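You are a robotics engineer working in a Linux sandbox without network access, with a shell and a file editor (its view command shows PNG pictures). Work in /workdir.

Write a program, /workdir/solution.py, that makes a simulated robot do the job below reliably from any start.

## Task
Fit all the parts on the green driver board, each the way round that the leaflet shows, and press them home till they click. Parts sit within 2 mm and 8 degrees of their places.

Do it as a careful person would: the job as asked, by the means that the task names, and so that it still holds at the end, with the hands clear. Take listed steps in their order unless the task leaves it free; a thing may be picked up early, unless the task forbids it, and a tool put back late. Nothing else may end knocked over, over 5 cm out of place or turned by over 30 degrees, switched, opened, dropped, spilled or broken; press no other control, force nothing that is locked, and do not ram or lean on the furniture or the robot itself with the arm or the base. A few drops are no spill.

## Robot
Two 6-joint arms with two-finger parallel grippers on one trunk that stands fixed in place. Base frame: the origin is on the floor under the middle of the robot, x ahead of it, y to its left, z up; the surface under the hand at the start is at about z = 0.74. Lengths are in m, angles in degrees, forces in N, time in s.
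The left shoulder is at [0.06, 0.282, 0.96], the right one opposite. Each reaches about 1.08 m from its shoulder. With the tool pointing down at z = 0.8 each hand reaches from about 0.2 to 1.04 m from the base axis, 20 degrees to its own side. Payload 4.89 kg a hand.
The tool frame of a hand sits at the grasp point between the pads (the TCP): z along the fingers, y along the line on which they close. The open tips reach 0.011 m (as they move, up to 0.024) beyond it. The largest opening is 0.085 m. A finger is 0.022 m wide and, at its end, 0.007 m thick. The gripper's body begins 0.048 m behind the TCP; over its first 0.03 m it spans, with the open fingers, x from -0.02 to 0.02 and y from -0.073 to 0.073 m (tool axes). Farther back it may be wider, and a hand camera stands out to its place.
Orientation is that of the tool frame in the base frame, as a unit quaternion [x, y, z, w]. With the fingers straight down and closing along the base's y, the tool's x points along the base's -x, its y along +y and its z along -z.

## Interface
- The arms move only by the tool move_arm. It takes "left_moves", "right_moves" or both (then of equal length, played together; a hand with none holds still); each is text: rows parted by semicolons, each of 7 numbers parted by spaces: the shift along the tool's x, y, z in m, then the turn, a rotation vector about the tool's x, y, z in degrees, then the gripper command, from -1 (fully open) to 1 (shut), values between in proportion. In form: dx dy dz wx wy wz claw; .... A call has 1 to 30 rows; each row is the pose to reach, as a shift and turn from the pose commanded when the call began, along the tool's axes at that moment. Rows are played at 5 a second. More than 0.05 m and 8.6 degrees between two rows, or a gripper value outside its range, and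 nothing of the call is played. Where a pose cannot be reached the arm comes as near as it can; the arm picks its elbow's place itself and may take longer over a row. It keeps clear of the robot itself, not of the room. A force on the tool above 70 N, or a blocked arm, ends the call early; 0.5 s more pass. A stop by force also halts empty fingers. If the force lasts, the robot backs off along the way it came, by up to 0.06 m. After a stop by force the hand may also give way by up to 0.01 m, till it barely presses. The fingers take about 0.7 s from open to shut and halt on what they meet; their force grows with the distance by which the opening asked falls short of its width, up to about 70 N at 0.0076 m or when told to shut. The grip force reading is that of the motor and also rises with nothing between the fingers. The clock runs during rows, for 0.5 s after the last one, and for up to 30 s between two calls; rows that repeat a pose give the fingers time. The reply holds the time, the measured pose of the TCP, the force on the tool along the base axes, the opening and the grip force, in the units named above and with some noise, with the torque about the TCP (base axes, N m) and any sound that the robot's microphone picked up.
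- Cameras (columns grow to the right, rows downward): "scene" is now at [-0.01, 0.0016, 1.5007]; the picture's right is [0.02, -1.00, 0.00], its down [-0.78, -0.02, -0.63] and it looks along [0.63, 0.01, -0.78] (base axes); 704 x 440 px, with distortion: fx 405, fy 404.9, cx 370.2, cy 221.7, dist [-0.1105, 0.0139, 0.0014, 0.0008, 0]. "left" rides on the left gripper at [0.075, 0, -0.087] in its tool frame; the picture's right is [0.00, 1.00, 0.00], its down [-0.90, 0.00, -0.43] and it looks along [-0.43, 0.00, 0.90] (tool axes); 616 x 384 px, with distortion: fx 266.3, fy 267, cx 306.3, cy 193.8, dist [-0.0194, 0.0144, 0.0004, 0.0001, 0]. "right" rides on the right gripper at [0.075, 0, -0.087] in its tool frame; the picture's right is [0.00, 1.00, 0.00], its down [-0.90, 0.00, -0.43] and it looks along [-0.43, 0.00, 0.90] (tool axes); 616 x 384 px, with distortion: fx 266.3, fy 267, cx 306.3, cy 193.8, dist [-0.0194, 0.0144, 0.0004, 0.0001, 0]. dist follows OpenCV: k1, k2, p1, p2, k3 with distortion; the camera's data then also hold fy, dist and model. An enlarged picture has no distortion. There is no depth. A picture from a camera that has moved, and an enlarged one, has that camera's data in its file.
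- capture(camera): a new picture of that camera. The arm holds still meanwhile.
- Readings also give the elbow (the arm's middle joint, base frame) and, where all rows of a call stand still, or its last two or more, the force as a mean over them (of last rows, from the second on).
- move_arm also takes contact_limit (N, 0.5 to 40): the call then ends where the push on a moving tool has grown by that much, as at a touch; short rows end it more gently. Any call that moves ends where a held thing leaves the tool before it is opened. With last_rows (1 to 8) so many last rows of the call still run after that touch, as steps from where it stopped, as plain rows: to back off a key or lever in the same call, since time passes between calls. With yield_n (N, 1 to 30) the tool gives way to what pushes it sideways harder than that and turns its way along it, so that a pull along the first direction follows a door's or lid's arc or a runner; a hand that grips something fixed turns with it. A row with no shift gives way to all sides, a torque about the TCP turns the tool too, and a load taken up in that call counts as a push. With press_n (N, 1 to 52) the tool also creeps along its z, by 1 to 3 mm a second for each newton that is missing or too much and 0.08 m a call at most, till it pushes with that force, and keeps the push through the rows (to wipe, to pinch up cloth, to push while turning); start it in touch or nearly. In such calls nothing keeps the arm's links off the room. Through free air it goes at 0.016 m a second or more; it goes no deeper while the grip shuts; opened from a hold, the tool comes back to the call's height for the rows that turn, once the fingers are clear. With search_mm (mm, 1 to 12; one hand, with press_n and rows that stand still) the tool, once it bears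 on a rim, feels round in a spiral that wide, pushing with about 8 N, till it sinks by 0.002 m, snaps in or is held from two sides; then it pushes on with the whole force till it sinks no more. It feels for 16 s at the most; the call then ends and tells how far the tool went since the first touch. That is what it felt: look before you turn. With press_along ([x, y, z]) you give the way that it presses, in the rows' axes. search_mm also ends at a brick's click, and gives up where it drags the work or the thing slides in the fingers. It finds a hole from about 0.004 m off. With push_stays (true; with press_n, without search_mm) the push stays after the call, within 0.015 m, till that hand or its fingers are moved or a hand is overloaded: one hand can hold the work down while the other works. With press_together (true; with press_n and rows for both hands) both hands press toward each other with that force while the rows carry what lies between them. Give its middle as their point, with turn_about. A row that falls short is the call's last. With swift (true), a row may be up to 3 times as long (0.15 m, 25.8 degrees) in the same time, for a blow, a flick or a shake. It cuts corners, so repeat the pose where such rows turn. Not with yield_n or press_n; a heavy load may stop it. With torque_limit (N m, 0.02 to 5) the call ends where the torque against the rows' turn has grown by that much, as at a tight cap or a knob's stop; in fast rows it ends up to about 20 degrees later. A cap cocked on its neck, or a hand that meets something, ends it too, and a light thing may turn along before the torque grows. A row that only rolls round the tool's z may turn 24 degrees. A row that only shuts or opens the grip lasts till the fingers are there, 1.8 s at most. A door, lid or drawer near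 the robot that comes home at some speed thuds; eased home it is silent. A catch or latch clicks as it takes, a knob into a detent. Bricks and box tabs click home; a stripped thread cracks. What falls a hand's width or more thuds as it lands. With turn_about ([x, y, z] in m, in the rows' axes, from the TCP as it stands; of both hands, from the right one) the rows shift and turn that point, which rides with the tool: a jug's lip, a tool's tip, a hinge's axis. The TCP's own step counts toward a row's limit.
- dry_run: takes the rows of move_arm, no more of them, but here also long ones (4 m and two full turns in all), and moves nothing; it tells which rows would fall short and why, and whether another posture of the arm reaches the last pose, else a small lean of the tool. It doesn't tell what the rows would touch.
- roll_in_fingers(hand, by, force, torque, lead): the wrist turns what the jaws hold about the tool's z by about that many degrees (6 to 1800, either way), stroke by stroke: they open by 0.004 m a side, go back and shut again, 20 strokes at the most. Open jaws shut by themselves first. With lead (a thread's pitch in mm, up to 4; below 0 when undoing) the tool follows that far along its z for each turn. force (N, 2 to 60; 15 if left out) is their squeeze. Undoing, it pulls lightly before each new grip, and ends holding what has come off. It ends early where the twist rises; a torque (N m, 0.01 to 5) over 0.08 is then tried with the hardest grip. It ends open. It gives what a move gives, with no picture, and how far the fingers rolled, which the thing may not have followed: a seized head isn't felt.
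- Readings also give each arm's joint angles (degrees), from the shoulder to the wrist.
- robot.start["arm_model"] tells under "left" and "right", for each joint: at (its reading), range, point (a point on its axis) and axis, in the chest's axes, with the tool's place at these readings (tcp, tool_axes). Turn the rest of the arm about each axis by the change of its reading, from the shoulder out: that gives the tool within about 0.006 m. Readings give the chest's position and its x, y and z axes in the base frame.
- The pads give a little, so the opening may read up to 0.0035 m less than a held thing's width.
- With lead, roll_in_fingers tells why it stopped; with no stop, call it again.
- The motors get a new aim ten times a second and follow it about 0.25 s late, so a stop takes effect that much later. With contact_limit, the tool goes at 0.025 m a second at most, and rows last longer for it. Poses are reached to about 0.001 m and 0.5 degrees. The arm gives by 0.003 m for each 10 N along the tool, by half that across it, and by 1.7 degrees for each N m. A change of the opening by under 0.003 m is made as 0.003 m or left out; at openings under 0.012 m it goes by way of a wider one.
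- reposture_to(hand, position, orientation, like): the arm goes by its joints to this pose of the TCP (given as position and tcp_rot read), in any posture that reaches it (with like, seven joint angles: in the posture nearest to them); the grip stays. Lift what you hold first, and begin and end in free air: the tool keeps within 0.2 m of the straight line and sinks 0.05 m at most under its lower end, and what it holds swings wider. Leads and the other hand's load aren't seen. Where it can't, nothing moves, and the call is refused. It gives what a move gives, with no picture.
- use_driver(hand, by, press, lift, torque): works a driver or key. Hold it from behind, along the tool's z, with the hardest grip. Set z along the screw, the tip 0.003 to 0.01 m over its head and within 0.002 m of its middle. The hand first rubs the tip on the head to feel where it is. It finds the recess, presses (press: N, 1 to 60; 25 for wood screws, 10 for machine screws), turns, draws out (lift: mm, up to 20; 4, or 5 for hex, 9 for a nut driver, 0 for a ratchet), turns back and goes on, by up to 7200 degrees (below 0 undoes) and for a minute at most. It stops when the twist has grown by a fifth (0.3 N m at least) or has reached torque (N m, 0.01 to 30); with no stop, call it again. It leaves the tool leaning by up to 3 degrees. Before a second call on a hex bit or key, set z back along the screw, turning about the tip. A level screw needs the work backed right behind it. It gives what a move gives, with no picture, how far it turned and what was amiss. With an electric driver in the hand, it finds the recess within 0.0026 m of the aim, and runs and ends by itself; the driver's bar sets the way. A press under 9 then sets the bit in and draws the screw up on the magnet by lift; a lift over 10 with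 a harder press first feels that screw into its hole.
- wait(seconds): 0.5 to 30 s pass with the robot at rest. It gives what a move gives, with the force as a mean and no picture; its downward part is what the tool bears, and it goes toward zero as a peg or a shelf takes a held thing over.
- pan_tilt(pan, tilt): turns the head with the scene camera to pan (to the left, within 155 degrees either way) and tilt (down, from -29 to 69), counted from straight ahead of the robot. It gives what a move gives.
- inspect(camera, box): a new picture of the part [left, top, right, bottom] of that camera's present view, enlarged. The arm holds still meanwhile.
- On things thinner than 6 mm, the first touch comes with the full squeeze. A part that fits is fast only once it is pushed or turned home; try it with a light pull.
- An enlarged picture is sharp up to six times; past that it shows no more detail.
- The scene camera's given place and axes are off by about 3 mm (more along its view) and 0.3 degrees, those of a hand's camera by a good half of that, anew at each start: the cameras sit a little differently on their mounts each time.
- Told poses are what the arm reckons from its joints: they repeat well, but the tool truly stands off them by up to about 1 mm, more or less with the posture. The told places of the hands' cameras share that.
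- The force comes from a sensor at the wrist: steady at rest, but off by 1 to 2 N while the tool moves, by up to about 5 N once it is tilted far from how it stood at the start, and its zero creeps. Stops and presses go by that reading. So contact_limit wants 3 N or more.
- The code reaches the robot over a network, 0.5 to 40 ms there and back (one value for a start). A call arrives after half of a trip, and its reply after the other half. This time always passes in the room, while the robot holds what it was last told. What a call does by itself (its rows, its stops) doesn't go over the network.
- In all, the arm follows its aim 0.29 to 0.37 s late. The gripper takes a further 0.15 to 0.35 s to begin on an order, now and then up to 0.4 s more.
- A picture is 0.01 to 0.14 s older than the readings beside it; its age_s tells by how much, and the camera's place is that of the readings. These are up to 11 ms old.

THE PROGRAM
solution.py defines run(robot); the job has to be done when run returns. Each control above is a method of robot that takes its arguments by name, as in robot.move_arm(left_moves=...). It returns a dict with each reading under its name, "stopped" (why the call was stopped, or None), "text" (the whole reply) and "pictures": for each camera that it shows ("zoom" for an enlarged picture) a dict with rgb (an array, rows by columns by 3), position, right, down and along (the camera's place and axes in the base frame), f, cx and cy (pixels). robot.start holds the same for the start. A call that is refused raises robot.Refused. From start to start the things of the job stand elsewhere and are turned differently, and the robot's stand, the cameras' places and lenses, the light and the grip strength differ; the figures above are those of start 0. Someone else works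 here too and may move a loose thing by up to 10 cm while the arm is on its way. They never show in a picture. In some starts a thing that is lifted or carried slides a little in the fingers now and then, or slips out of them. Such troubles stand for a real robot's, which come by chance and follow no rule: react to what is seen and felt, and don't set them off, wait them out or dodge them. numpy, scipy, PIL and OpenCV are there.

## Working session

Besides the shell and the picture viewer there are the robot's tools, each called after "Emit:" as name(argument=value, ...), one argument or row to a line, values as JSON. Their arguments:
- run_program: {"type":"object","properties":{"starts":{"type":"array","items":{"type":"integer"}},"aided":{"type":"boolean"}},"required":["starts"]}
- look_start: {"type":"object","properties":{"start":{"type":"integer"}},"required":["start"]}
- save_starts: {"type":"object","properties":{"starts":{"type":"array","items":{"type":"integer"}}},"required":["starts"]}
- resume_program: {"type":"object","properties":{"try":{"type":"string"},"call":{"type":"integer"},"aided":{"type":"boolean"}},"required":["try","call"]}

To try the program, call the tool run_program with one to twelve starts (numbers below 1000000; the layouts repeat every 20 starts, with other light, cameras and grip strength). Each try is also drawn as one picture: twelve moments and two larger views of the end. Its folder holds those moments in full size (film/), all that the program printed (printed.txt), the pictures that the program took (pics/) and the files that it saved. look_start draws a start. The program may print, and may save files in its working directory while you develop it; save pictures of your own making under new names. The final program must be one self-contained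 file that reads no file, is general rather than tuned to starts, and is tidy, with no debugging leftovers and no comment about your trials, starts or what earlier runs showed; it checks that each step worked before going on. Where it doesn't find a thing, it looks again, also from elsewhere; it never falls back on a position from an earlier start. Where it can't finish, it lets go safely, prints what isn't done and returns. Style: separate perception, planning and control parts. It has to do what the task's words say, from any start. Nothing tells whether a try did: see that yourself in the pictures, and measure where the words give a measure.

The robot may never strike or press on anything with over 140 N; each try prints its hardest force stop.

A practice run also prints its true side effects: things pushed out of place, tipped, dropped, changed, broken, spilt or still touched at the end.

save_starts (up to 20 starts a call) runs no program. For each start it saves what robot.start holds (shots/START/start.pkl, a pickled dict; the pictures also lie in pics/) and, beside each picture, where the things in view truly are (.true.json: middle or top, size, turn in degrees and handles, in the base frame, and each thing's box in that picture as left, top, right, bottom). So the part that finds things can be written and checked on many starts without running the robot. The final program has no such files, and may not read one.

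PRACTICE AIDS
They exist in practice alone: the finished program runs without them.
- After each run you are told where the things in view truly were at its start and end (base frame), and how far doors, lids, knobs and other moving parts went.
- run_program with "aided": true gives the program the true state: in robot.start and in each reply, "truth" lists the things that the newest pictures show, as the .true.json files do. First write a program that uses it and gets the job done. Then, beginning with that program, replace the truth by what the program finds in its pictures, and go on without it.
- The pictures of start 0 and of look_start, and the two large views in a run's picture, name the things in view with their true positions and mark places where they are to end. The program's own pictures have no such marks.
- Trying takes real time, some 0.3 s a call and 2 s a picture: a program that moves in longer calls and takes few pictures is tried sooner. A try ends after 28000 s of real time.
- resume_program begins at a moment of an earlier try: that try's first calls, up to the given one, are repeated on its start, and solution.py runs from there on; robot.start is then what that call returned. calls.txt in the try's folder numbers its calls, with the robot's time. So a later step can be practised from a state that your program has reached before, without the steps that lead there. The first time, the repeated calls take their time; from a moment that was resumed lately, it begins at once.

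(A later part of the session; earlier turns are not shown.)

Emit:
run_program(
  starts=[65,67,68,73,74,79,91,97],
)

```text
start 65: the program ran to its end; ended at 1337 s after 724 calls; force stops 1, the hardest at 70 N; side effects: none; picture: runs/023_start65/film.png
truly, at the start (base frame, m): controller module middle [0.529, -0.047, 0.755], turned 153.0 degrees; red driver module middle [0.788, -0.091, 0.755], turned -24.0 degrees; red driver module middle [0.598, -0.175, 0.755], turned 15.0 degrees; red driver module middle [0.687, -0.248, 0.755], turned -73.0 degrees; display module middle [0.556, 0.289, 0.754], turned -47.0 degrees; blue relay middle [0.746, 0.176, 0.756], turned -55.0 degrees; blue relay middle [0.709, 0.292, 0.756], turned -146.0 degrees; yellow blade fuse middle [0.709, 0.253, 0.75], turned -120.0 degrees; green terminal plug middle [0.759, -0.165, 0.754], turned 59.0 degrees; green terminal plug middle [0.713, -0.176, 0.754], turned 66.0 degrees; green terminal plug middle [0.598, -0.268, 0.754], turned -15.0 degrees; orange terminal plug middle [0.771, 0.094, 0.753], turned -16.0 degrees; black knob middle [0.56, -0.14, 0.755], turned -32.0 degrees; black knob middle [0.457, -0.177, 0.747], turned -80.0 degrees; green driver board middle [0.66, 0.005, 0.767], turned -90.0 degrees; grey work board middle [0.66, 0.005, 0.747], turned -90.0 degrees
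truly, at the end (base frame, m): controller module middle [0.618, 0.073, 0.777], turned -90.0 degrees; red driver module middle [0.668, -0.083, 0.781], turned -90.0 degrees; red driver module middle [0.668, -0.003, 0.781], turned -90.0 degrees; red driver module middle [0.668, -0.043, 0.781], turned -90.0 degrees; display module middle [0.618, 0.003, 0.776], turned -90.0 degrees; blue relay middle [0.709, 0.045, 0.782], turned -90.0 degrees; blue relay middle [0.668, 0.045, 0.782], turned -90.0 degrees; yellow blade fuse middle [0.668, 0.091, 0.779], turned 90.0 degrees; green terminal plug middle [0.712, -0.043, 0.779], turned -90.0 degrees; green terminal plug middle [0.712, -0.083, 0.779], turned -90.0 degrees; green terminal plug middle [0.712, -0.003, 0.779], turned -90.0 degrees; orange terminal plug middle [0.712, 0.091, 0.779], turned -90.0 degrees; black knob middle [0.618, -0.085, 0.784], turned -41.0 degrees; black knob middle [0.618, -0.047, 0.784], turned -78.0 degrees; green driver board middle [0.66, 0.005, 0.767], turned -90.0 degrees; grey work board middle [0.66, 0.005, 0.747], turned -90.0 degrees
All the parts are home.

start 67: the program ran to its end; ended at 1151 s after 648 calls; force stops 0; side effects: none; picture: runs/023_start67/film.png
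truly, at the start (base frame, m): controller module middle [0.531, 0.085, 0.755], turned -101.0 degrees; red driver module middle [0.635, -0.084, 0.755], turned 75.0 degrees; red driver module middle [0.761, -0.039, 0.755], turned 93.0 degrees; red driver module middle [0.762, -0.171, 0.755], turned 146.0 degrees; display module middle [0.491, 0.377, 0.751], turned -177.0 degrees; blue relay middle [0.796, 0.249, 0.756], turned -26.0 degrees; blue relay middle [0.776, 0.373, 0.756], turned -5.0 degrees; yellow blade fuse middle [0.742, 0.339, 0.75], turned -113.0 degrees; green terminal plug middle [0.79, 0.072, 0.754], turned 69.0 degrees; green terminal plug middle [0.792, 0.015, 0.754], turned -93.0 degrees; green terminal plug middle [0.799, -0.154, 0.754], turned -117.0 degrees; orange terminal plug middle [0.777, 0.176, 0.753], turned 138.0 degrees; black knob middle [0.528, -0.035, 0.755], turned 123.0 degrees; black knob middle [0.451, -0.162, 0.748], turned -105.0 degrees; teal t-shirt middle [0.655, 0.579, 0.779], its own corners (two of the hem, then the upper outer ends) [[0.65, 0.498, 0.746], [0.632, 0.574, 0.745], [0.753, 0.595, 0.745], [0.582, 0.518, 0.747]], the middle of its top edge [0.708, 0.671, 0.746], 17% lying open; white basket middle [0.665, 0.57, 0.78], turned 0.0 degrees
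truly, at the end (base frame, m): controller module middle [0.618, 0.173, 0.778], turned -90.0 degrees; red driver module middle [0.668, 0.057, 0.781], turned -90.0 degrees; red driver module middle [0.668, 0.097, 0.781], turned -90.0 degrees; red driver module middle [0.668, 0.017, 0.781], turned -90.0 degrees; display module middle [0.618, 0.103, 0.776], turned -90.0 degrees; blue relay middle [0.708, 0.145, 0.782], turned -90.0 degrees; blue relay middle [0.668, 0.145, 0.782], turned 90.0 degrees; yellow blade fuse middle [0.668, 0.191, 0.779], turned 90.0 degrees; green terminal plug middle [0.712, 0.017, 0.779], turned -90.0 degrees; green terminal plug middle [0.712, 0.057, 0.78], turned -90.0 degrees; green terminal plug middle [0.712, 0.097, 0.78], turned -90.0 degrees; orange terminal plug middle [0.712, 0.191, 0.779], turned -90.0 degrees; black knob middle [0.618, 0.015, 0.784], turned 120.0 degrees; black knob middle [0.618, 0.053, 0.784], turned -55.0 degrees; green driver board middle [0.66, 0.105, 0.767], turned -90.0 degrees; grey work board middle [0.66, 0.105, 0.747], turned -90.0 degrees
All the parts are home.

start 68: the program ran to its end; ended at 1465 s after 857 calls; force stops 1, the hardest at 70 N; side effects: none; picture: runs/023_start68/film.png
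truly, at the start (base frame, m): controller module middle [0.564, 0.233, 0.755], turned -115.0 degrees; red driver module middle [0.695, -0.055, 0.759], turned -90.0 degrees; red driver module middle [0.837, 0.163, 0.755], turned 161.0 degrees; red driver module middle [0.857, -0.161, 0.755], turned 118.0 degrees; display module middle [0.595, 0.397, 0.754], turned -15.0 degrees; blue relay middle [0.801, 0.278, 0.756], turned 59.0 degrees; blue relay middle [0.801, 0.391, 0.756], turned 172.0 degrees; yellow blade fuse middle [0.786, 0.334, 0.75], turned -48.0 degrees; green terminal plug middle [0.812, -0.106, 0.754], turned 96.0 degrees; green terminal plug middle [0.82, 0.084, 0.754], turned 79.0 degrees; green terminal plug middle [0.726, -0.137, 0.754], turned 161.0 degrees; orange terminal plug middle [0.834, 0.288, 0.753], turned -16.0 degrees; black knob middle [0.602, 0.032, 0.755], turned 42.0 degrees; black knob middle [0.609, -0.111, 0.755], turned -166.0 degrees; teal t-shirt middle [0.705, 0.579, 0.779], its own corners (two of the hem, then the upper outer ends) [[0.7, 0.498, 0.746], [0.682, 0.574, 0.745], [0.803, 0.595, 0.745], [0.632, 0.518, 0.747]], the middle of its top edge [0.758, 0.671, 0.746], 17% lying open; white basket middle [0.715, 0.57, 0.78], turned 0.0 degrees
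truly, at the end (base frame, m): controller module middle [0.51, 0.057, 0.777], turned -47.0 degrees; red driver module middle [0.598, 0.036, 0.781], turned -47.0 degrees; red driver module middle [0.653, -0.022, 0.781], turned -46.0 degrees; red driver module middle [0.626, 0.007, 0.781], turned -46.0 degrees; display module middle [0.558, 0.006, 0.776], turned -47.0 degrees; blue relay middle [0.594, 0.099, 0.782], turned 133.0 degrees; blue relay middle [0.565, 0.071, 0.782], turned -47.0 degrees; yellow blade fuse middle [0.534, 0.104, 0.779], turned 133.0 degrees; green terminal plug middle [0.658, 0.037, 0.779], turned -47.0 degrees; green terminal plug middle [0.685, 0.008, 0.779], turned -47.0 degrees; green terminal plug middle [0.63, 0.067, 0.779], turned -46.0 degrees; orange terminal plug middle [0.566, 0.135, 0.779], turned -47.0 degrees; black knob middle [0.592, -0.03, 0.784], turned 92.0 degrees; black knob middle [0.618, -0.058, 0.784], turned 110.0 degrees; green driver board middle [0.587, 0.037, 0.767], turned -47.0 degrees; grey work board middle [0.71, 0.105, 0.747], turned -90.0 degrees
All the parts are home.

start 73: the program ran to its end; ended at 1994 s after 1197 calls; force stops 1, the hardest at 70 N; side effects: none; picture: runs/023_start73/film.png
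truly, at the start (base frame, m): controller module middle [0.495, 0.006, 0.753], turned -2.0 degrees; red driver module middle [0.774, -0.111, 0.755], turned 106.0 degrees; red driver module middle [0.594, -0.203, 0.755], turned -92.0 degrees; red driver module middle [0.801, -0.248, 0.755], turned 138.0 degrees; display module middle [0.498, 0.292, 0.753], turned -34.0 degrees; blue relay middle [0.773, 0.139, 0.756], turned 56.0 degrees; blue relay middle [0.742, 0.295, 0.756], turned -123.0 degrees; yellow blade fuse middle [0.721, 0.245, 0.75], turned -79.0 degrees; green terminal plug middle [0.741, -0.171, 0.754], turned 16.0 degrees; green terminal plug middle [0.799, -0.209, 0.754], turned -28.0 degrees; green terminal plug middle [0.761, -0.264, 0.754], turned -136.0 degrees; orange terminal plug middle [0.594, 0.184, 0.753], turned -49.0 degrees; black knob middle [0.546, -0.182, 0.755], turned -57.0 degrees; black knob middle [0.545, -0.276, 0.755], turned -62.0 degrees; folded teal t-shirt middle [0.666, -0.437, 0.771], turned -89.0 degrees; folded teal t-shirt middle [0.668, -0.433, 0.75], turned -91.0 degrees
truly, at the end (base frame, m): controller module middle [0.565, 0.096, 0.779], turned -170.0 degrees; red driver module middle [0.499, 0.034, 0.785], turned -170.0 degrees; red driver module middle [0.459, 0.027, 0.786], turned -170.0 degrees; red driver module middle [0.42, 0.02, 0.787], turned -170.0 degrees; display module middle [0.496, 0.084, 0.78], turned -170.0 degrees; blue relay middle [0.553, 0.002, 0.784], turned 10.0 degrees; blue relay middle [0.546, 0.042, 0.784], turned -170.0 degrees; yellow blade fuse middle [0.591, 0.049, 0.78], turned 10.0 degrees; green terminal plug middle [0.427, -0.023, 0.786], turned -170.0 degrees; green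 terminal plug middle [0.466, -0.017, 0.785], turned -171.0 degrees; green terminal plug middle [0.506, -0.01, 0.783], turned -170.0 degrees; orange terminal plug middle [0.599, 0.006, 0.78], turned -171.0 degrees; black knob middle [0.448, 0.005, 0.748], turned 120.0 degrees; grey work board middle [0.66, 0.005, 0.747], turned -90.0 degrees; driver board leaflet middle [0.937, -0.005, 0.873], turned -90.0 degrees; green driver board middle [0.505, 0.043, 0.77], turned -170.0 degrees
Not done: knob (SPEED), knob (TRIM).

start 74: the program ran to its end; ended at 1109 s after 631 calls; force stops 1, the hardest at 70 N; side effects: none; picture: runs/023_start74/film.png
truly, at the start (base frame, m): controller module middle [0.487, -0.052, 0.755], turned 3.0 degrees; red driver module middle [0.73, -0.033, 0.755], turned 109.0 degrees; red driver module middle [0.595, -0.157, 0.759], turned 0.0 degrees; red driver module middle [0.633, -0.225, 0.755], turned -29.0 degrees; display module middle [0.459, 0.339, 0.754], turned 155.0 degrees; blue relay middle [0.74, 0.033, 0.756], turned -117.0 degrees; blue relay middle [0.742, 0.287, 0.756], turned -91.0 degrees; yellow blade fuse middle [0.717, 0.345, 0.75], turned 10.0 degrees; green terminal plug middle [0.629, -0.123, 0.754], turned -173.0 degrees; green terminal plug middle [0.724, -0.115, 0.754], turned -36.0 degrees; green terminal plug middle [0.752, -0.164, 0.754], turned 59.0 degrees; orange terminal plug middle [0.738, 0.081, 0.753], turned -115.0 degrees; black knob middle [0.451, 0.034, 0.755], turned -14.0 degrees; black knob middle [0.441, -0.136, 0.747], turned 43.0 degrees; folded teal t-shirt middle [0.615, -0.387, 0.771], turned -89.0 degrees; teal t-shirt middle [0.605, 0.529, 0.779],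 its own corners (two of the hem, then the upper outer ends) [[0.6, 0.448, 0.746], [0.582, 0.524, 0.745], [0.703, 0.545, 0.745], [0.532, 0.468, 0.747]], the middle of its top edge [0.658, 0.621, 0.746], 17% lying open
truly, at the end (base frame, m): controller module middle [0.568, 0.123, 0.777], turned -90.0 degrees; red driver module middle [0.618, -0.033, 0.781], turned -90.0 degrees; red driver module middle [0.618, 0.007, 0.781], turned -90.0 degrees; red driver module middle [0.618, 0.047, 0.781], turned -90.0 degrees; display module middle [0.568, 0.053, 0.777], turned -90.0 degrees; blue relay middle [0.618, 0.095, 0.782], turned -90.0 degrees; blue relay middle [0.658, 0.095, 0.782], turned -90.0 degrees; yellow blade fuse middle [0.618, 0.141, 0.779], turned 90.0 degrees; green terminal plug middle [0.662, 0.048, 0.779], turned -90.0 degrees; green terminal plug middle [0.662, 0.007, 0.779], turned -90.0 degrees; green terminal plug middle [0.662, -0.033, 0.779], turned -89.0 degrees; orange terminal plug middle [0.662, 0.141, 0.779], turned -90.0 degrees; black knob middle [0.568, 0.003, 0.784], turned -7.0 degrees; black knob middle [0.568, -0.035, 0.784], turned 91.0 degrees; green driver board middle [0.61, 0.055, 0.767], turned -90.0 degrees; grey work board middle [0.61, 0.055, 0.747], turned -90.0 degrees
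All the parts are home.

start 79: the program ran to its end; ended at 1019 s after 570 calls; force stops 0; side effects: none; picture: runs/023_start79/film.png
truly, at the start (base frame, m): controller module middle [0.446, 0.192, 0.754], turned 12.0 degrees; red driver module middle [0.724, 0.04, 0.755], turned 82.0 degrees; red driver module middle [0.595, -0.157, 0.759], turned 0.0 degrees; red driver module middle [0.666, -0.183, 0.755], turned 95.0 degrees; display module middle [0.405, 0.11, 0.746], turned -168.0 degrees; blue relay middle [0.744, 0.272, 0.756], turned 25.0 degrees; blue relay middle [0.715, 0.31, 0.756], turned 68.0 degrees; yellow blade fuse middle [0.595, 0.305, 0.75], turned -45.0 degrees; green terminal plug middle [0.724, 0.21, 0.754], turned 25.0 degrees; green terminal plug middle [0.633, -0.121, 0.754], turned 146.0 degrees; green terminal plug middle [0.711, -0.232, 0.754], turned 92.0 degrees; orange terminal plug middle [0.639, -0.089, 0.753], turned 180.0 degrees; black knob middle [0.526, -0.088, 0.755], turned -175.0 degrees; black knob middle [0.409, -0.143, 0.747], turned 10.0 degrees; folded teal t-shirt middle [0.615, -0.387, 0.771], turned -89.0 degrees; folded teal t-shirt middle [0.618, -0.383, 0.75], turned -91.0 degrees
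truly, at the end (base frame, m): controller module middle [0.568, 0.123, 0.777], turned -90.0 degrees; red driver module middle [0.618, 0.007, 0.781], turned -90.0 degrees; red driver module middle [0.618, 0.047, 0.781], turned -90.0 degrees; red driver module middle [0.618, -0.033, 0.781], turned -90.0 degrees; display module middle [0.568, 0.053, 0.777], turned -90.0 degrees; blue relay middle [0.658, 0.095, 0.782], turned -90.0 degrees; blue relay middle [0.618, 0.095, 0.782], turned -90.0 degrees; yellow blade fuse middle [0.618, 0.141, 0.779], turned 90.0 degrees; green terminal plug middle [0.662, 0.007, 0.779], turned -90.0 degrees; green terminal plug middle [0.662, 0.047, 0.779], turned -90.0 degrees; green terminal plug middle [0.662, -0.033, 0.779], turned -90.0 degrees; orange terminal plug middle [0.662, 0.141, 0.779], turned -90.0 degrees; black knob middle [0.568, -0.035, 0.784], turned -158.0 degrees; black knob middle [0.568, 0.003, 0.784], turned 12.0 degrees; green driver board middle [0.61, 0.055, 0.767], turned -90.0 degrees; grey work board middle [0.61, 0.055, 0.747], turned -90.0 degrees
All the parts are home.

start 91: the program ran to its end; ended at 1233 s after 736 calls; force stops 1, the hardest at 70 N; side effects: none; picture: runs/023_start91/film.png
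truly, at the start (base frame, m): controller module middle [0.595, 0.138, 0.755], turned -116.0 degrees; red driver module middle [0.647, -0.161, 0.755], turned 147.0 degrees; red driver module middle [0.835, -0.045, 0.755], turned -111.0 degrees; red driver module middle [0.859, -0.192, 0.755], turned -95.0 degrees; display module middle [0.539, 0.168, 0.749], turned 17.0 degrees; blue relay middle [0.754, 0.231, 0.756], turned -30.0 degrees; blue relay middle [0.784, 0.325, 0.756], turned -57.0 degrees; yellow blade fuse middle [0.718, 0.316, 0.75], turned -83.0 degrees; green terminal plug middle [0.839, -0.119, 0.754], turned -57.0 degrees; green terminal plug middle [0.787, -0.096, 0.754], turned 171.0 degrees; green terminal plug middle [0.761, -0.184, 0.754], turned 33.0 degrees; orange terminal plug middle [0.804, 0.272, 0.753], turned -159.0 degrees; black knob middle [0.577, 0.051, 0.755], turned 91.0 degrees; black knob middle [0.551, -0.228, 0.755], turned 13.0 degrees; green driver board middle [0.71, 0.055, 0.767], turned -90.0 degrees; folded teal t-shirt middle [0.715, -0.387, 0.771], turned -89.0 degrees
truly, at the end (base frame, m): controller module middle [0.662, 0.124, 0.777], turned -92.0 degrees; red driver module middle [0.706, -0.034, 0.781], turned -92.0 degrees; red driver module middle [0.709, 0.046, 0.781], turned -92.0 degrees; red driver module middle [0.708, 0.006, 0.781], turned -92.0 degrees; display module middle [0.66, 0.054, 0.776], turned -92.0 degrees; blue relay middle [0.751, 0.092, 0.782], turned -92.0 degrees; blue relay middle [0.711, 0.094, 0.782], turned -92.0 degrees; yellow blade fuse middle [0.713, 0.14, 0.779], turned 87.0 degrees; green terminal plug middle [0.75, -0.036, 0.78], turned -92.0 degrees; green terminal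 plug middle [0.753, 0.044, 0.779], turned -92.0 degrees; green terminal plug middle [0.752, 0.004, 0.779], turned -92.0 degrees; orange terminal plug middle [0.757, 0.138, 0.779], turned -92.0 degrees; black knob middle [0.658, 0.004, 0.784], turned 82.0 degrees; black knob middle [0.656, -0.034, 0.784], turned -61.0 degrees; green driver board middle [0.702, 0.054, 0.767], turned -92.0 degrees; grey work board middle [0.71, 0.055, 0.747], turned -90.0 degrees
All the parts are home.

start 97: the program ran to its end; ended at 1195 s after 658 calls; force stops 1, the hardest at 70 N; side effects: none; picture: runs/023_start97/film.png
truly, at the start (base frame, m): controller module middle [0.501, 0.156, 0.755], turned 30.0 degrees; red driver module middle [0.54, -0.219, 0.755], turned 114.0 degrees; red driver module middle [0.749, -0.038, 0.755], turned 46.0 degrees; red driver module middle [0.618, -0.332, 0.755], turned -94.0 degrees; blue relay middle [0.722, 0.166, 0.756], turned 50.0 degrees; blue relay middle [0.589, 0.275, 0.751], turned 90.0 degrees; yellow blade fuse middle [0.686, 0.231, 0.75], turned -151.0 degrees; green terminal plug middle [0.695, -0.228, 0.754], turned -155.0 degrees; green terminal plug middle [0.582, -0.245, 0.754], turned 6.0 degrees; green terminal plug middle [0.703, -0.326, 0.754], turned 150.0 degrees; orange terminal plug middle [0.742, 0.107, 0.753], turned -125.0 degrees; folded teal t-shirt middle [0.615, -0.487, 0.771], turned -89.0 degrees; folded teal t-shirt middle [0.618, -0.483, 0.75], turned -91.0 degrees; teal t-shirt middle [0.605, 0.429, 0.779], its own corners (two of the hem, then the upper outer ends) [[0.6, 0.348, 0.746], [0.582, 0.424, 0.745], [0.703, 0.445, 0.745], [0.532, 0.368, 0.747]], the middle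 of its top edge [0.658, 0.521, 0.746], 17% lying open; white basket middle [0.615, 0.42, 0.78], turned 0.0 degrees; green driver board middle [0.61, -0.045, 0.767], turned -90.0 degrees
truly, at the end (base frame, m): controller module middle [0.568, 0.023, 0.778], turned -90.0 degrees; red driver module middle [0.618, -0.093, 0.781], turned -90.0 degrees; red driver module middle [0.618, -0.133, 0.781], turned -90.0 degrees; red driver module middle [0.618, -0.053, 0.781], turned -90.0 degrees; display module middle [0.568, -0.047, 0.776], turned -90.0 degrees; blue relay middle [0.658, -0.005, 0.782], turned -90.0 degrees; blue relay middle [0.618, -0.005, 0.782], turned -90.0 degrees; yellow blade fuse middle [0.618, 0.041, 0.779], turned 90.0 degrees; green terminal plug middle [0.662, -0.093, 0.779], turned -90.0 degrees; green terminal plug middle [0.662, -0.053, 0.779], turned -90.0 degrees; green terminal plug middle [0.662, -0.133, 0.779], turned -90.0 degrees; orange terminal plug middle [0.662, 0.041, 0.779], turned -91.0 degrees; black knob middle [0.568, -0.135, 0.784], turned 102.0 degrees; black knob middle [0.568, -0.097, 0.784], turned -5.0 degrees; green driver board middle [0.61, -0.045, 0.767], turned -90.0 degrees; grey work board middle [0.61, -0.045, 0.747], turned -90.0 degrees
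All the parts are home.
```

```bash
cd /workdir; python dev/ins.py 23 | cut -c1-900; for s in 68 73 91; do echo == $s; grep -nE "^ *[0-9.]+ (board|  board)" runs/023_start$s/log.txt | awk -F'[][,]' '{ if ($0 !~ /  board/ || ($2*$2+$3*$3)>9 || $0 ~ /\) 0\.[0-3]/) print }' | cut -c1-130 | head -8; done
```

```text
023_start65 cont@121:(sv) S!24 | driv@196: t S!32 | driv@307: t t S!32 | driv@515: t t S(slip)(TRAVELFAIL)(sv) t t S!30 | disp@557: S!45(70N)~-0.7 | rela@622: t S!20 | rela@725: t t S!34 | fuse@789: t S!26 | gree@870: t S!30 | gree@985: t t S!21 | gree@1082: L t S!23 | oran@1140: t S!18 | knob@1290: S(slip)(TRAVELFAIL)(sv) t S!8 | knob@1332: S!15 
023_start67 cont@109:(sv) S!24 | driv@193: t S!32 | driv@277: t S!32 | driv@398: t(slip)(TRAVELFAIL)(sv) t S!22 | disp@465: t S!33 | rela@578: t t S!43 | rela@670: t t S!30 | fuse@741: t S!30 | gree@799: t S!30 | gree@866: t S!11 | gree@957: t t S!8 | oran@1042: t t S!17 | knob@1108: t S!25 | knob@1146: S!16 
023_start68 cont@112:(sv) S!34 | driv@155: S!20 | driv@223: t S!23 | driv@301: t S!31 | disp@349: S!42(70N)~1.2~1.5 | rela@420: t S!43 | rela@539: L t t S!38 | fuse@584: S!17 | gree@644: t S!10 | gree@749: t t S!22 | gree@859: t t S!12 | oran@940: t t S!20 | knob@976: S!26 | knob@1457: S!22(sv)(phF)~0.6(sv)(phF) S<thud>(slip)(TRAVELFAIL)(sv)(put)(sv)(sv) S<pop>(sv)(put) S(sv)(put) S!19 
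023_start73 cont@123:(sv) S!22 | driv@189: t S!33 | driv@265: t S!34 | driv@348: t S!21 | disp@418: S~4.5(spiral)~3.8!33(phT) | rela@481: t S!45 | rela@573: t t S!31 | fuse@642: t S!42 | gree@697: t S!26 | gree@748: t S!17 | gree@808: t S!13 | oran@871: t S!19 | knob@1519: S!14(sv)(phF)(sv)(phF) S(70N)(TRAVELFAIL)<thud>(sv)(put)(sv) S(sv)(put) S(TRAVELFAIL)(sv)(put) S(sv)(put) S<thud>(slip)(TRAVELFAIL)(sv)(put) S(TRAVELFAIL)(sv)(put)(sv)(sv)(sv)(sv) FAIL | knob@1648:(sv)(sv)(sv)(sv) FAIL | knob@1821:(sv)(sv)(sv)(sv)(sv) FAIL | knob@1981:(sv)(sv)(sv)(sv)(sv) FAIL 
023_start74 cont@121:(sv) S!28 | driv@235: t t S!32 | driv@283: S!23 | driv@362: t S!31 | disp@423: S!20 | rela@547: t t S~4.4(spiral)!46 | rela@645: t t S!45 | fuse@707: t S!15 | gree@778: t S!23(70N)~-0.8 | gree@840: t S!25 | gree@936: t t S!18 | oran@1025: t t S!20 | knob@1061: S!16 | knob@1104: S!16 
023_start79 cont@129:(sv) S~-0.1!14(phT) | driv@180: S!20 | driv@261: t S!32 | driv@372: t t S!32 | disp@422: S!30 | rela@501: t S!19 | rela@575: t S!51 | fuse@627: S!18 | gree@704: t S!23 | gree@779: t S!15 | gree@870: t t S!10 | oran@941: t S!18 | knob@979: S!15 | knob@1014: S!7 
023_start91 cont@109:(sv) S!20 | driv@191: t S!18 | driv@288: L t S!32 | driv@359: t S!31 | disp@412: S~5.1(70N)~1.9!15(phT) | rela@499: t S!26 | rela@590: t t S!30 | fuse@664: t S!34 | gree@756: t t S!19 | gree@819: t S!20 | gree@876: t S!22 | oran@969: t t S!10 | knob@1003: S!15 | knob@1225: S!14(sv)(phF)(sv)(phF) S<pop, thud>(sv)(put) S!15 
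023_start97 cont@108:(sv) S!14 | driv@194: t S!23 | driv@284: t S!12 | driv@439: t(slip)(TRAVELFAIL)(sv) t t S!34 | disp@497: S!29 | rela@562: t S!39 | rela@655: t t S!30 | fuse@729: t S!37 | gree@807: t S!32(70N)~0.2~2.5 | gree@941: t S(slip)(sv) t S!6 | gree@1010: t S!11 | oran@1100: t t S!19 | knob@1148: S!16 | knob@1189: S!7 
== 68
1:   3.7 board [709.2, 100.2, 739.2] d001 1.2
431:1096.0   board ([-0.66, -2.57, 0.0], [0.0, -0.0, -0.2]) 0.12 d103
435:1100.7 board [732.8, -4.4, 740.5] d104 0.6
472:1348.4   board ([0.13, 0.21, 0.0], [0.0, 0.0, -0.0]) 0.0 d128
473:1353.8 board [586.7, 35.0, 740.3] d129 0.6
== 73
1:   3.1 board [658.8, 3.0, 741.2] d001 1.3
405:1007.5   board ([2.11, 0.77, 0.0], [-0.0, -0.0, 0.4]) 0.09 d100
406:1012.0 board None d101 1.0
407:1014.2 board None d102 0.9
408:1016.8 board None d103 1.6
409:1020.4 board None d104 0.9
429:1112.3   board ([-0.07, 0.09, -0.0], [-0.0, 0.0, 0.0]) 0.0 d115
430:1116.1 board [427.0, -127.8, 740.0] d116 0.5
== 91
1:   2.7 board [706.8, 54.9, 740.5] d001 1.1
436:1133.3   board ([-0.17, 2.47, 0.0], [-0.0, -0.0, 0.7]) 0.25 d108
439:1136.1   board ([1.32, 0.71, 0.0], [0.0, -0.0, -0.1]) 0.05 d110
441:1139.8 board [701.3, 54.5, 740.3] d111 0.7
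```

```bash
cd /workdir; python dev/lg.py 23_68 976 1100 | head -120; wc -l src/*
```

```text
 |press_home True clicked before
976 == FIT knob SPEED True call 570 MB 287
986 rec knob q 0.73 at [217.2,-101.1,16.5] off [7.6,0,-1] up [0,0,1] d091 0.6
986 PLAN knob TRIM (right,seat,w,17,,0,0,cam,0,up,[0,0,1],to,[668,15,779],c0.25) 0.4 |cf ([0.18,0.59,0],[0,0,0]),0.65) d092 |lower [-0.45,0.45,-0.05] [-0.3,-0.4,0.5] |op 0 16.6 |ih ([-0.07,0.01,0],[0,0,0]) 0.58 d093 |board ([-0.51,-0.69,0],[0,0,-0.2]) 0.57 d094 |lower [0.12,-0.03,0.7] [0.1,0.6,0.3] |b [0.4,0.2,0.2] [-1,0,6] |b [0.4,0.4,-0.1] [-2,0,14] |b [0.4,0.4,-0.3] [-4,-1,22] |heard snap |b [0.2,0.2,-1] [-7,-2,30] |b [0.2,0.1,-0.9] [2,1,13] |b [0.2,0.1,-0.9] [4,3,5] |b [0.2,0.1,-0.9] [0,2,3] |op 22.6 22.3 |lower [-0.47,0.69,0.05] [0.1,0.2,1.2]
1026 things 0  d095
1031 strays [(88,-41,18),(-27,53,23),(21,55,14),(-77,55,12),(-38,29,14),(-75,12,12)] d096
1036 rec knob q 0.51 at [89.2,-41.3,44.4] off [-0.1,-1.4,8.4] up [0.01,-0.01,1] d097 2.0 |press_home False clicked before |lower [0.03,-0.11,0.85] [-0.8,-0.1,3.3] |b [0,-0.2,0.8] [-3,1,9] |b [0,-0.2,0.6] [-5,2,18] |b [-0.2,-0.1,0.5] [-4,2,25] |b [-0.2,-0.1,0.4] [-7,3,36] |b [-0.5,-0.2,0.2] [-6,2,41] |b [-0.5,-0.2,0.1] [-6,1,48] |b [-0.6,-0.2,0.2] [-4,2,51] |b [-0.6,-0.2,0.1] [-5,2,56] |b [-0.7,-0.1,0.4] [5,-4,24] |b [-0.8,0,0.6] [6,-3,13] |b [-1.1,0.2,0.6] [2,-2,10]
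1068 things 0  d098
1073 strays [(87,-40,18),(-27,53,22),(21,57,15),(-76,56,12),(-38,30,13),(-74,13,10)] d099
1078 rec knob q 0.61 at [89.1,-41.4,45] off [-1,-1.7,9] up [-0.01,0.02,1] d100 0.7 |press_home False
1078 PLAN knob TRIM (left,seat,w,17,,1,0,cam,0,up,[0,0,1],to,[668,14,779],c0.49) 0.8 |cf ([0.4,-0.07,0],[0,0,0.1]),0.71) d101 |lower [0.11,-0.18,-0.22] [-0.6,-0.5,0.9] |op 0 16.6 |ih ([0.27,0,0.06],[0,-5.4,0]) 0.67 d102 |board ([-0.66,-2.57,0],[0,0,-0.2]) 0.12 d103
   98 src/a_geometry.py
   75 src/b_shapes.py
  182 src/c_models.py
  366 src/d_vision.py
  285 src/e_scene.py
  501 src/f_planning.py
  121 src/g_control.py
  396 src/h_job.py
 2024 total
```

```bash
cd /workdir; cat src/h_job.py
```

```text
# ======================================================================================
# The job
# ======================================================================================

PARKING = {"left": upright_tool(370, 500, 1100), "right": upright_tool(370, -370, 1100)}
FINGER_BOXES = ((130, 215, 250, 290), (365, 215, 485, 290))  # where a camera sees its open fingertips
CLEAR_BOX = (143, 20, 473, 226)                              # where it sees past them
SURVEY_SHIFTS = ((0, 0, 0), (-50, 30, 40), (10, 110, 20), (-30, -110, 20))
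MOVES_PER_PART = 14


class Job:
    """What is known of the table, and the steps of the work."""

    def __init__(self, robot):
        self.arms = {side: Arm(robot, side) for side in ("left", "right")}
        self.chains = {side: Chain(robot.start, side) for side in self.arms}
        self.mat = self.board = None
        self.things = []  # the loose things, those last handled first
        self.fitted = []
        self.out = set(self.arms)

    # ---- Getting about

    def terrain(self, without=None, filled=()):
        things = [thing for thing in self.things if thing is not without]
        return Terrain(self.mat, self.board, [*self.fitted, *filled], things)

    def travel(self, arm, pose, load=None):
        """Move a hand over everything to a pose.  Returns whether it got there; if it cannot, plans shun that pose."""
        def miss():
            return np.linalg.norm(arm.pose[:3, 3] - pose[:3, 3])

        chain = self.chains[arm.side]
        stopped = arm.play(route(chain, self.terrain(), arm.pose, pose, max(arm.gap, arm.opening), load))
        if not stopped and miss() > 2:
            stopped = arm.go(pose)
        if stopped and load is not None:  # The load may have slipped out, which is no fault of the pose.
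            return False
        if stopped or miss() > 3:
            chain.barred.append(pose)
            return False
        return True

    def park(self, side):
        if side in self.out:
            self.travel(self.arms[side], PARKING[side])
            self.out.remove(side)

    def use(self, side):
        """An arm, with the other one out of its way."""
        for other in self.out - {side}:
            self.park(other)
        self.out.add(side)
        return self.arms[side]

    def hover(self, offset):
        """Bring both hands, open and side by side, high over a place that is given from the mat's middle."""
        for side in sorted(self.arms, key=lambda side: side not in self.out):
            arm = self.arms[side]
            arm.opening = 85
            self.out.add(side)
            self.travel(arm, upright_tool(*self.mat[:3, 3] + offset + (0, 175 * self.chains[side].outward, 290)))

    # ---- Getting ready

    def set_up(self):
        """Find the board and the loose things, and gauge both arms.  Returns whether the board was found."""
        for x in (600, 720, 480):
            views = {}
            for side, arm in self.arms.items():
                arm.go(upright_tool(x, 150 * self.chains[side].outward, 1120))
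                views[side] = arm.enlarge((0, 0, *arm.lens[2]))
            board = find_board(list(views.values()))
            if board is not None:
                break
        else:
            return False
        for side, arm in self.arms.items():
            arm.white = white_balance(views[side], board)
        self.mat = self.board = levelled(board, TABLE_HEIGHT)
        self.survey()
        tables = [self.gauge(side) for side in ("right", "left")]
        self.mat = self.board = levelled(self.board, np.mean(tables))
        return True

    def gauge(self, side):
        """Find how a camera truly sits on its hand.  Returns the table's height by touch."""
        arm, chain = self.use(side), self.chains[side]
        places = free_places(self.terrain())
        places = sorted(places, key=lambda place: np.linalg.norm(place[:2] - (400, 100 * chain.outward)))
        fixes = []
        for place in places[:3] or [self.board[:3, 3] - 220 * X]:
            self.travel(arm, upright_tool(*place + 45 * Z))
            views = [arm.enlarge(box, ()) for box in FINGER_BOXES]
            fixes.append((*find_camera_fix(views, arm.pose), arm.pose, views))
            if fixes[-1][0] > 0.6:
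                break
        _, fix, tool, finger_views = max(fixes, key=lambda fix: fix[0])

        arm.set_opening(0)
        arm.lower(upright_tool(*arm.pose[:2, 3], self.board[2, 3] + tip_reach(0) - 8))
        table = arm.pose[2, 3] - tip_reach(0)
        arm.rise(20)
        table = table if abs(table - TABLE_HEIGHT) < 6 else TABLE_HEIGHT

        arm.opening = 85
        centre, views = apply(self.board, SOCKET_TOP * Z), []
        for roll in (-120, 0, 120):
            self.travel(arm, chain.tool(centre + 95 * Z, -Z, roll) @ shift(-15, 0, 0))
            views.append(arm.look(centre, 230))
        arm.camera_fix, board = calibrate(fix, tool, finger_views, levelled(self.board, table), views)
        self.mat = self.board = levelled(board, table)
        return table

    # ---- Finding things

    def backdrop(self):
        stands = [stand.moved(inverse(self.board) @ self.mat) for stand in STANDS]
        return board_shape(self.fitted, [BASE_PLATE, *stands]), self.board

    def on_board(self, thing):
        return np.all(np.abs(apply(inverse(self.board), thing.middle)[:2]) < BASE_PLATE.bounds[1, :2] + 8)

    def survey(self, offset=(0, 0, 0)):
        """Look the table over from above.  Things that have not moved keep what is known of them."""
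        views = []
        for ahead in (30, -195):
            self.hover(ahead * X + offset)
            views += [arm.enlarge(CLEAR_BOX) for arm in self.arms.values()]
        known = [thing for thing in self.things if thing.posed]
        strays = [thing for thing in known if self.on_board(thing)]
        found = [next((old for old in known if old.distance(new) < 7), new) for new in find_things(views, self.mat, self.board)
                 if all(new.distance(stray) > 18 for stray in strays)]
        self.things = list(dict.fromkeys(strays + found))

    def look_for(self, kind, offset=(0, 0, 0)):
        """Look the table over, and the board for a part of a kind that may have fallen on it."""
        self.survey(offset)
        arm = self.use("left" if self.board[1, 3] + offset[1] > 0 else "right")
        self.travel(arm, upright_tool(*self.board[:3, 3] + (15, offset[1] / 4, 185)))
        for stray in find_strays(arm.enlarge(CLEAR_BOX, backdrop=self.backdrop()), self.board, kind.colour)[:4]:
            if all(stray.distance(thing) > 14 for thing in self.things):
                self.things.insert(0, stray)
                if self.examine(stray) and stray.kind is kind:
                    return

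    def look_for_board(self, arm):
        """Find the board anew from high above, for it may have been moved."""
        for offset in SURVEY_SHIFTS:
            self.travel(arm, upright_tool(*self.mat[:3, 3] + offset + (-60, 0, 330)))
            board = find_board([arm.enlarge((0, 0, *arm.lens[2]))], self.fitted)
            if board is not None:
                self.board = levelled(board, self.mat[2, 3])
                return

    def examine(self, thing, kinds=None):
        """Look at a thing closely from two sides.  It is forgotten if it is no loose part."""
        middle = thing.middle
        plan = viewpoints(self.chains, {side: arm.mount for side, arm in self.arms.items()}, self.terrain(), middle)
        if plan:
            arm, chain = self.use(plan[0]), self.chains[plan[0]]
            arm.opening = VIEWING_GAP
            views = []
            for tool in sorted(plan[1], key=lambda tool: abs(chain.roll(tool) - chain.roll(arm.pose))):
                self.travel(arm, tool)
                views.append(arm.look(middle, 1.6 * max(thing.length, 20) + 40, backdrop=self.backdrop()))
            kinds = kinds or [kind for kind in KINDS if kind.colour == thing.colour and thing.kind in (None, kind)]
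            kind, pose, quality = recognise(kinds, views, middle, self.mat)
            part = Thing.part(kind, settled(kind, pose, self.mat))
            others = [other.middle for other in self.things if other.posed and other is not thing]
            others += [apply(self.board @ seat.pose, seat.kind.shape.middle) for seat in self.fitted]
            if quality > kind.least_fit and all(np.linalg.norm(part.middle - other) > 7 for other in others):
                thing.become(kind, part.pose)
                return True
        self.things.remove(thing)
        return False

    def find(self, kind, passed):
        """A loose part of a kind, with its pose and those of its neighbours known; None if none is seen."""
        length = np.linalg.norm((kind.shape.high - kind.shape.low)[:2])
        for offset in (None, *SURVEY_SHIFTS):
            if offset:
                self.look_for(kind, offset)
            any_colour = offset is SURVEY_SHIFTS[-1]
            candidates = [thing for thing in self.things if thing not in passed and thing.kind in (None, kind)
                          and (any_colour or thing.colour == kind.colour)]
            candidates.sort(key=lambda thing: -2 if self.on_board(thing) else -1 if thing.kind else abs(thing.length - length))
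            for thing in candidates:
                if (thing.posed or self.examine(thing, KINDS if any_colour else None)) and thing.kind is kind:
                    for other in list(self.things):
                        if not other.posed and other.distance(thing) < 22 + other.length:
                            self.examine(other)
                    return thing
                if offset is None and thing not in self.things:  # It is gone from where it was seen: look afresh.
                    break
            if passed:
                break
        return None

    # ---- Handling parts

    def take(self, thing, move):
        """Grip a part.  Returns its pose in the tool's frame, or None."""
        kind, arm = thing.kind, self.use(move.side)
        arm.opening = move.width + FINGER_PLAY
        way = way_out(thing.pose @ move.grip)
        if not self.travel(arm, shift(28 * way) @ thing.pose @ move.grip):
            return None
        pose = confirm(kind, thing.pose, arm.look(thing.middle, 30 + 2 * kind.shape.radius))
        if pose is None:
            self.things.remove(thing)
            self.look_for(kind)
            return None

        tool = pose @ move.grip
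        tips = apply(tool, tip_points(round(arm.opening)))
        feel = 1.5 if (tips[:, 2] - floor_at(self.mat, tips)).min() < 1.6 else 0  # For a thin part, feel for the floor.
        if arm.lower(shift(-feel * way) @ tool, way) < feel + 2:
            held = inverse(move.grip)
            held[[0, 2], 3] = (inverse(arm.pose) @ pose)[[0, 2], 3]
            arm.set_opening(0)
            if arm.holds(move):
                self.things.remove(thing)
                return held
            arm.set_opening(move.width + FINGER_PLAY)
        arm.rise(30, way)
        thing.pose = None
        return None

    def push(self, thing, move):
        """Slide a part along with the shut fingers."""
        arm, tool = self.use(move.side), thing.pose @ move.grip
        arm.opening = 0
        if self.travel(arm, shift(28 * Z) @ tool):
            if arm.lower(shift(-1.5 * Z) @ tool) < 3.5:
                start = shift(0.5 * Z) @ arm.pose
                end = move.target @ inverse(thing.pose) @ start
                arm.play([start] + straight(start, end, 4), contact_limit=8)
                thing.become(thing.kind, shift((arm.pose - start)[:2, 3], 0) @ thing.pose)
            arm.rise(30)
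        thing.pose = None

    def carry(self, arm, kind, move, held, height):
        """Bring a held part to a height over its target.  Returns its pose in the hand as seen there, or None."""
        tool = shift(height * Z) @ move.target @ inverse(held)
        arrived = self.travel(arm, shift(18 * Z) @ tool, apply(held, kind.shape.corners))
        if arrived and not arm.play(straight(arm.pose, tool, 5) + [tool], contact_limit=10):
            return self.see_held(arm, kind, held) if move.exact else held
        if arm.gap < 3:
            self.look_for(kind)
        else:
            self.put_down(arm, kind, move, held)
        return None

    def see_held(self, arm, kind, held):
        view = arm.look(apply(arm.pose @ held, kind.shape.middle), 4 * kind.shape.radius, ())
        seen, quality = find_in_hand(kind, held, arm.pose, view)
        return seen if quality > 0.2 else held

    def let_go(self, arm, kind, held):
        """Open the fingers and draw them off.  Returns the part as it was left."""
        thing = Thing.part(kind, arm.pose @ held)
        arm.set_opening(max(arm.gap, 6) + FINGER_PLAY)
        arm.rise(26, way_out(arm.pose))
        self.things.insert(0, thing)
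        return thing

    def set_down(self, arm, kind, move, held):
        """Rest a held part on the table or the mat."""
        held = self.carry(arm, kind, move, held, 12)
        if held is None:
            return
        short = arm.lower(shift(-4 * Z) @ move.target @ inverse(held)) - 4
        thing = self.let_go(arm, kind, held)
        sure = move.exact and abs(short) < 2.5 and thing.pose[2, 2] > 0.99
        thing.become(kind, settled(kind, at_rest(kind, thing.pose), self.mat))
        if not sure:
            thing.pose = None

    def put_down(self, arm, kind, move, held):
        """Be rid of a held part: on a free place if one can be reached, else on whatever is under it."""
        arm.rise(15)
        aside = plan_put_down(self.chains, self.terrain(), kind, move, arm.pose, held)
        if aside:
            self.travel(arm, shift(30 * Z) @ aside.target @ inverse(held), apply(held, kind.shape.corners))
        drop = apply(arm.pose @ held, kind.shape.corners)[:, 2].min() - self.board[2, 3] + 3
        arm.lower(shift(-drop * Z) @ arm.pose)
        self.things.remove(self.let_go(arm, kind, held))
        self.look_for(kind)

    def insert(self, arm, seat, move, held):
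        """Bring a held part into its socket and push it.  Returns whether it is home."""
        kind = seat.kind
        way_round = inverse(self.board @ shift(PROUD * Z) @ seat.pose) @ move.target
        held = self.carry(arm, kind, move, held, kind.entry + 4)
        if held is None:
            return False
        for attempt in range(3):
            if attempt:
                arm.rise(6)
                held = self.see_held(arm, kind, held)
            covers = arm.fingers() + [apply(arm.pose @ held, kind.shape.points)]
            view = arm.look(apply(self.board, seat.pose[:3, 3]), 130, covers)
            board, quality = refine_board(self.board, self.fitted, view)
            if quality < 0.25:
                self.look_for_board(arm)
                break
            self.board = levelled(board, self.mat[2, 3])
            tool = self.board @ seat.pose @ way_round @ inverse(held)
            arm.clicked = False
            if arm.lower(tool, force=5) < kind.entry + 2.5 and arm.gap > 3:
                if attempt and not arm.clicked:
                    arm.feel_round(2 + attempt)
                arm.press(tool[2, 3], kind.entry)
            if arm.clicked or arm.gap < 3 or arm.pose[2, 3] - tool[2, 3] < kind.entry - 2:
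                self.things.remove(self.let_go(arm, kind, held))
                return self.press_home(seat, arm.side, arm.clicked)
        self.put_down(arm, kind, move, held)
        return False

    def press_home(self, seat, side, clicked=False):
        """Press a part in its socket with the shut fingertips till it has clicked and is right down.

        Returns whether it is home.  A part can click while it still stands proud, so the click alone is not enough.
        """
        plan = plan_press(self.chains, self.terrain(filled=[seat]), seat, side)
        home = clicked
        if plan:
            arm, tool = self.use(plan[0]), plan[1]
            arm.rise(10)
            arm.opening, arm.clicked = 0, clicked
            if self.travel(arm, shift((seat.kind.entry + 16) * Z) @ tool):
                home = -1.5 < arm.lower(shift(-2 * Z) @ tool, force=4) - 2 < seat.kind.entry + 1
                if home:
                    arm.press(tool[2, 3], 0.4)
                    home = arm.clicked or abs(arm.pose[2, 3] - tool[2, 3]) < 1
                arm.rise(20)
        if not home:
            self.look_for(seat.kind)
        return home

    def fit(self, seat):
        """Fit a part at a seat, by as many moves as it takes.  Returns whether it is home."""
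        kind, history, passed, pressed = seat.kind, [], [], False
        for chain in self.chains.values():
            chain.barred.clear()
        for _ in range(MOVES_PER_PART):
            thing = self.find(kind, passed)
            if thing is None:
                return False
            if not pressed and sits_in(self.board, seat, thing.pose):
                pressed = True
                self.things.remove(thing)
                if self.press_home(seat, min(self.out)):
                    return True
                continue
            shunned = made_in_vain(history, kind, thing.pose)
            move = plan_move(self.chains, self.terrain(thing), kind, thing.pose, seat, shunned)
            if move is None:
                passed.append(thing)
                continue
            history.append((thing.pose, move))
            if move.width == 0:
                self.push(thing, move)
            elif (held := self.take(thing, move)) is None:
                continue
            elif not move.seats:
                self.set_down(self.arms[move.side], kind, move, held)
            elif self.insert(self.arms[move.side], seat, move, held):
                return True
        return False

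    def work(self):
        """Fit the parts in the leaflet's order, and go back to any that failed."""
        for second_round in (False, True):
            for seat in SEATS:
                if seat not in self.fitted:
                    if second_round:
                        self.things = []
                        self.look_for(seat.kind)
                    if self.fit(seat):
                        self.fitted.append(seat)
        self.hover((30, 0, 40))


def run(robot):
    job = Job(robot)
    if not job.set_up():
        print("Not done: the driver board was not found.")
        return
    job.work()
    missing = [f"{seat.kind.name} ({seat.label})" for seat in SEATS if seat not in job.fitted]
    print("Not done: " + ", ".join(missing) + "." if missing else "All the parts are home.")
```

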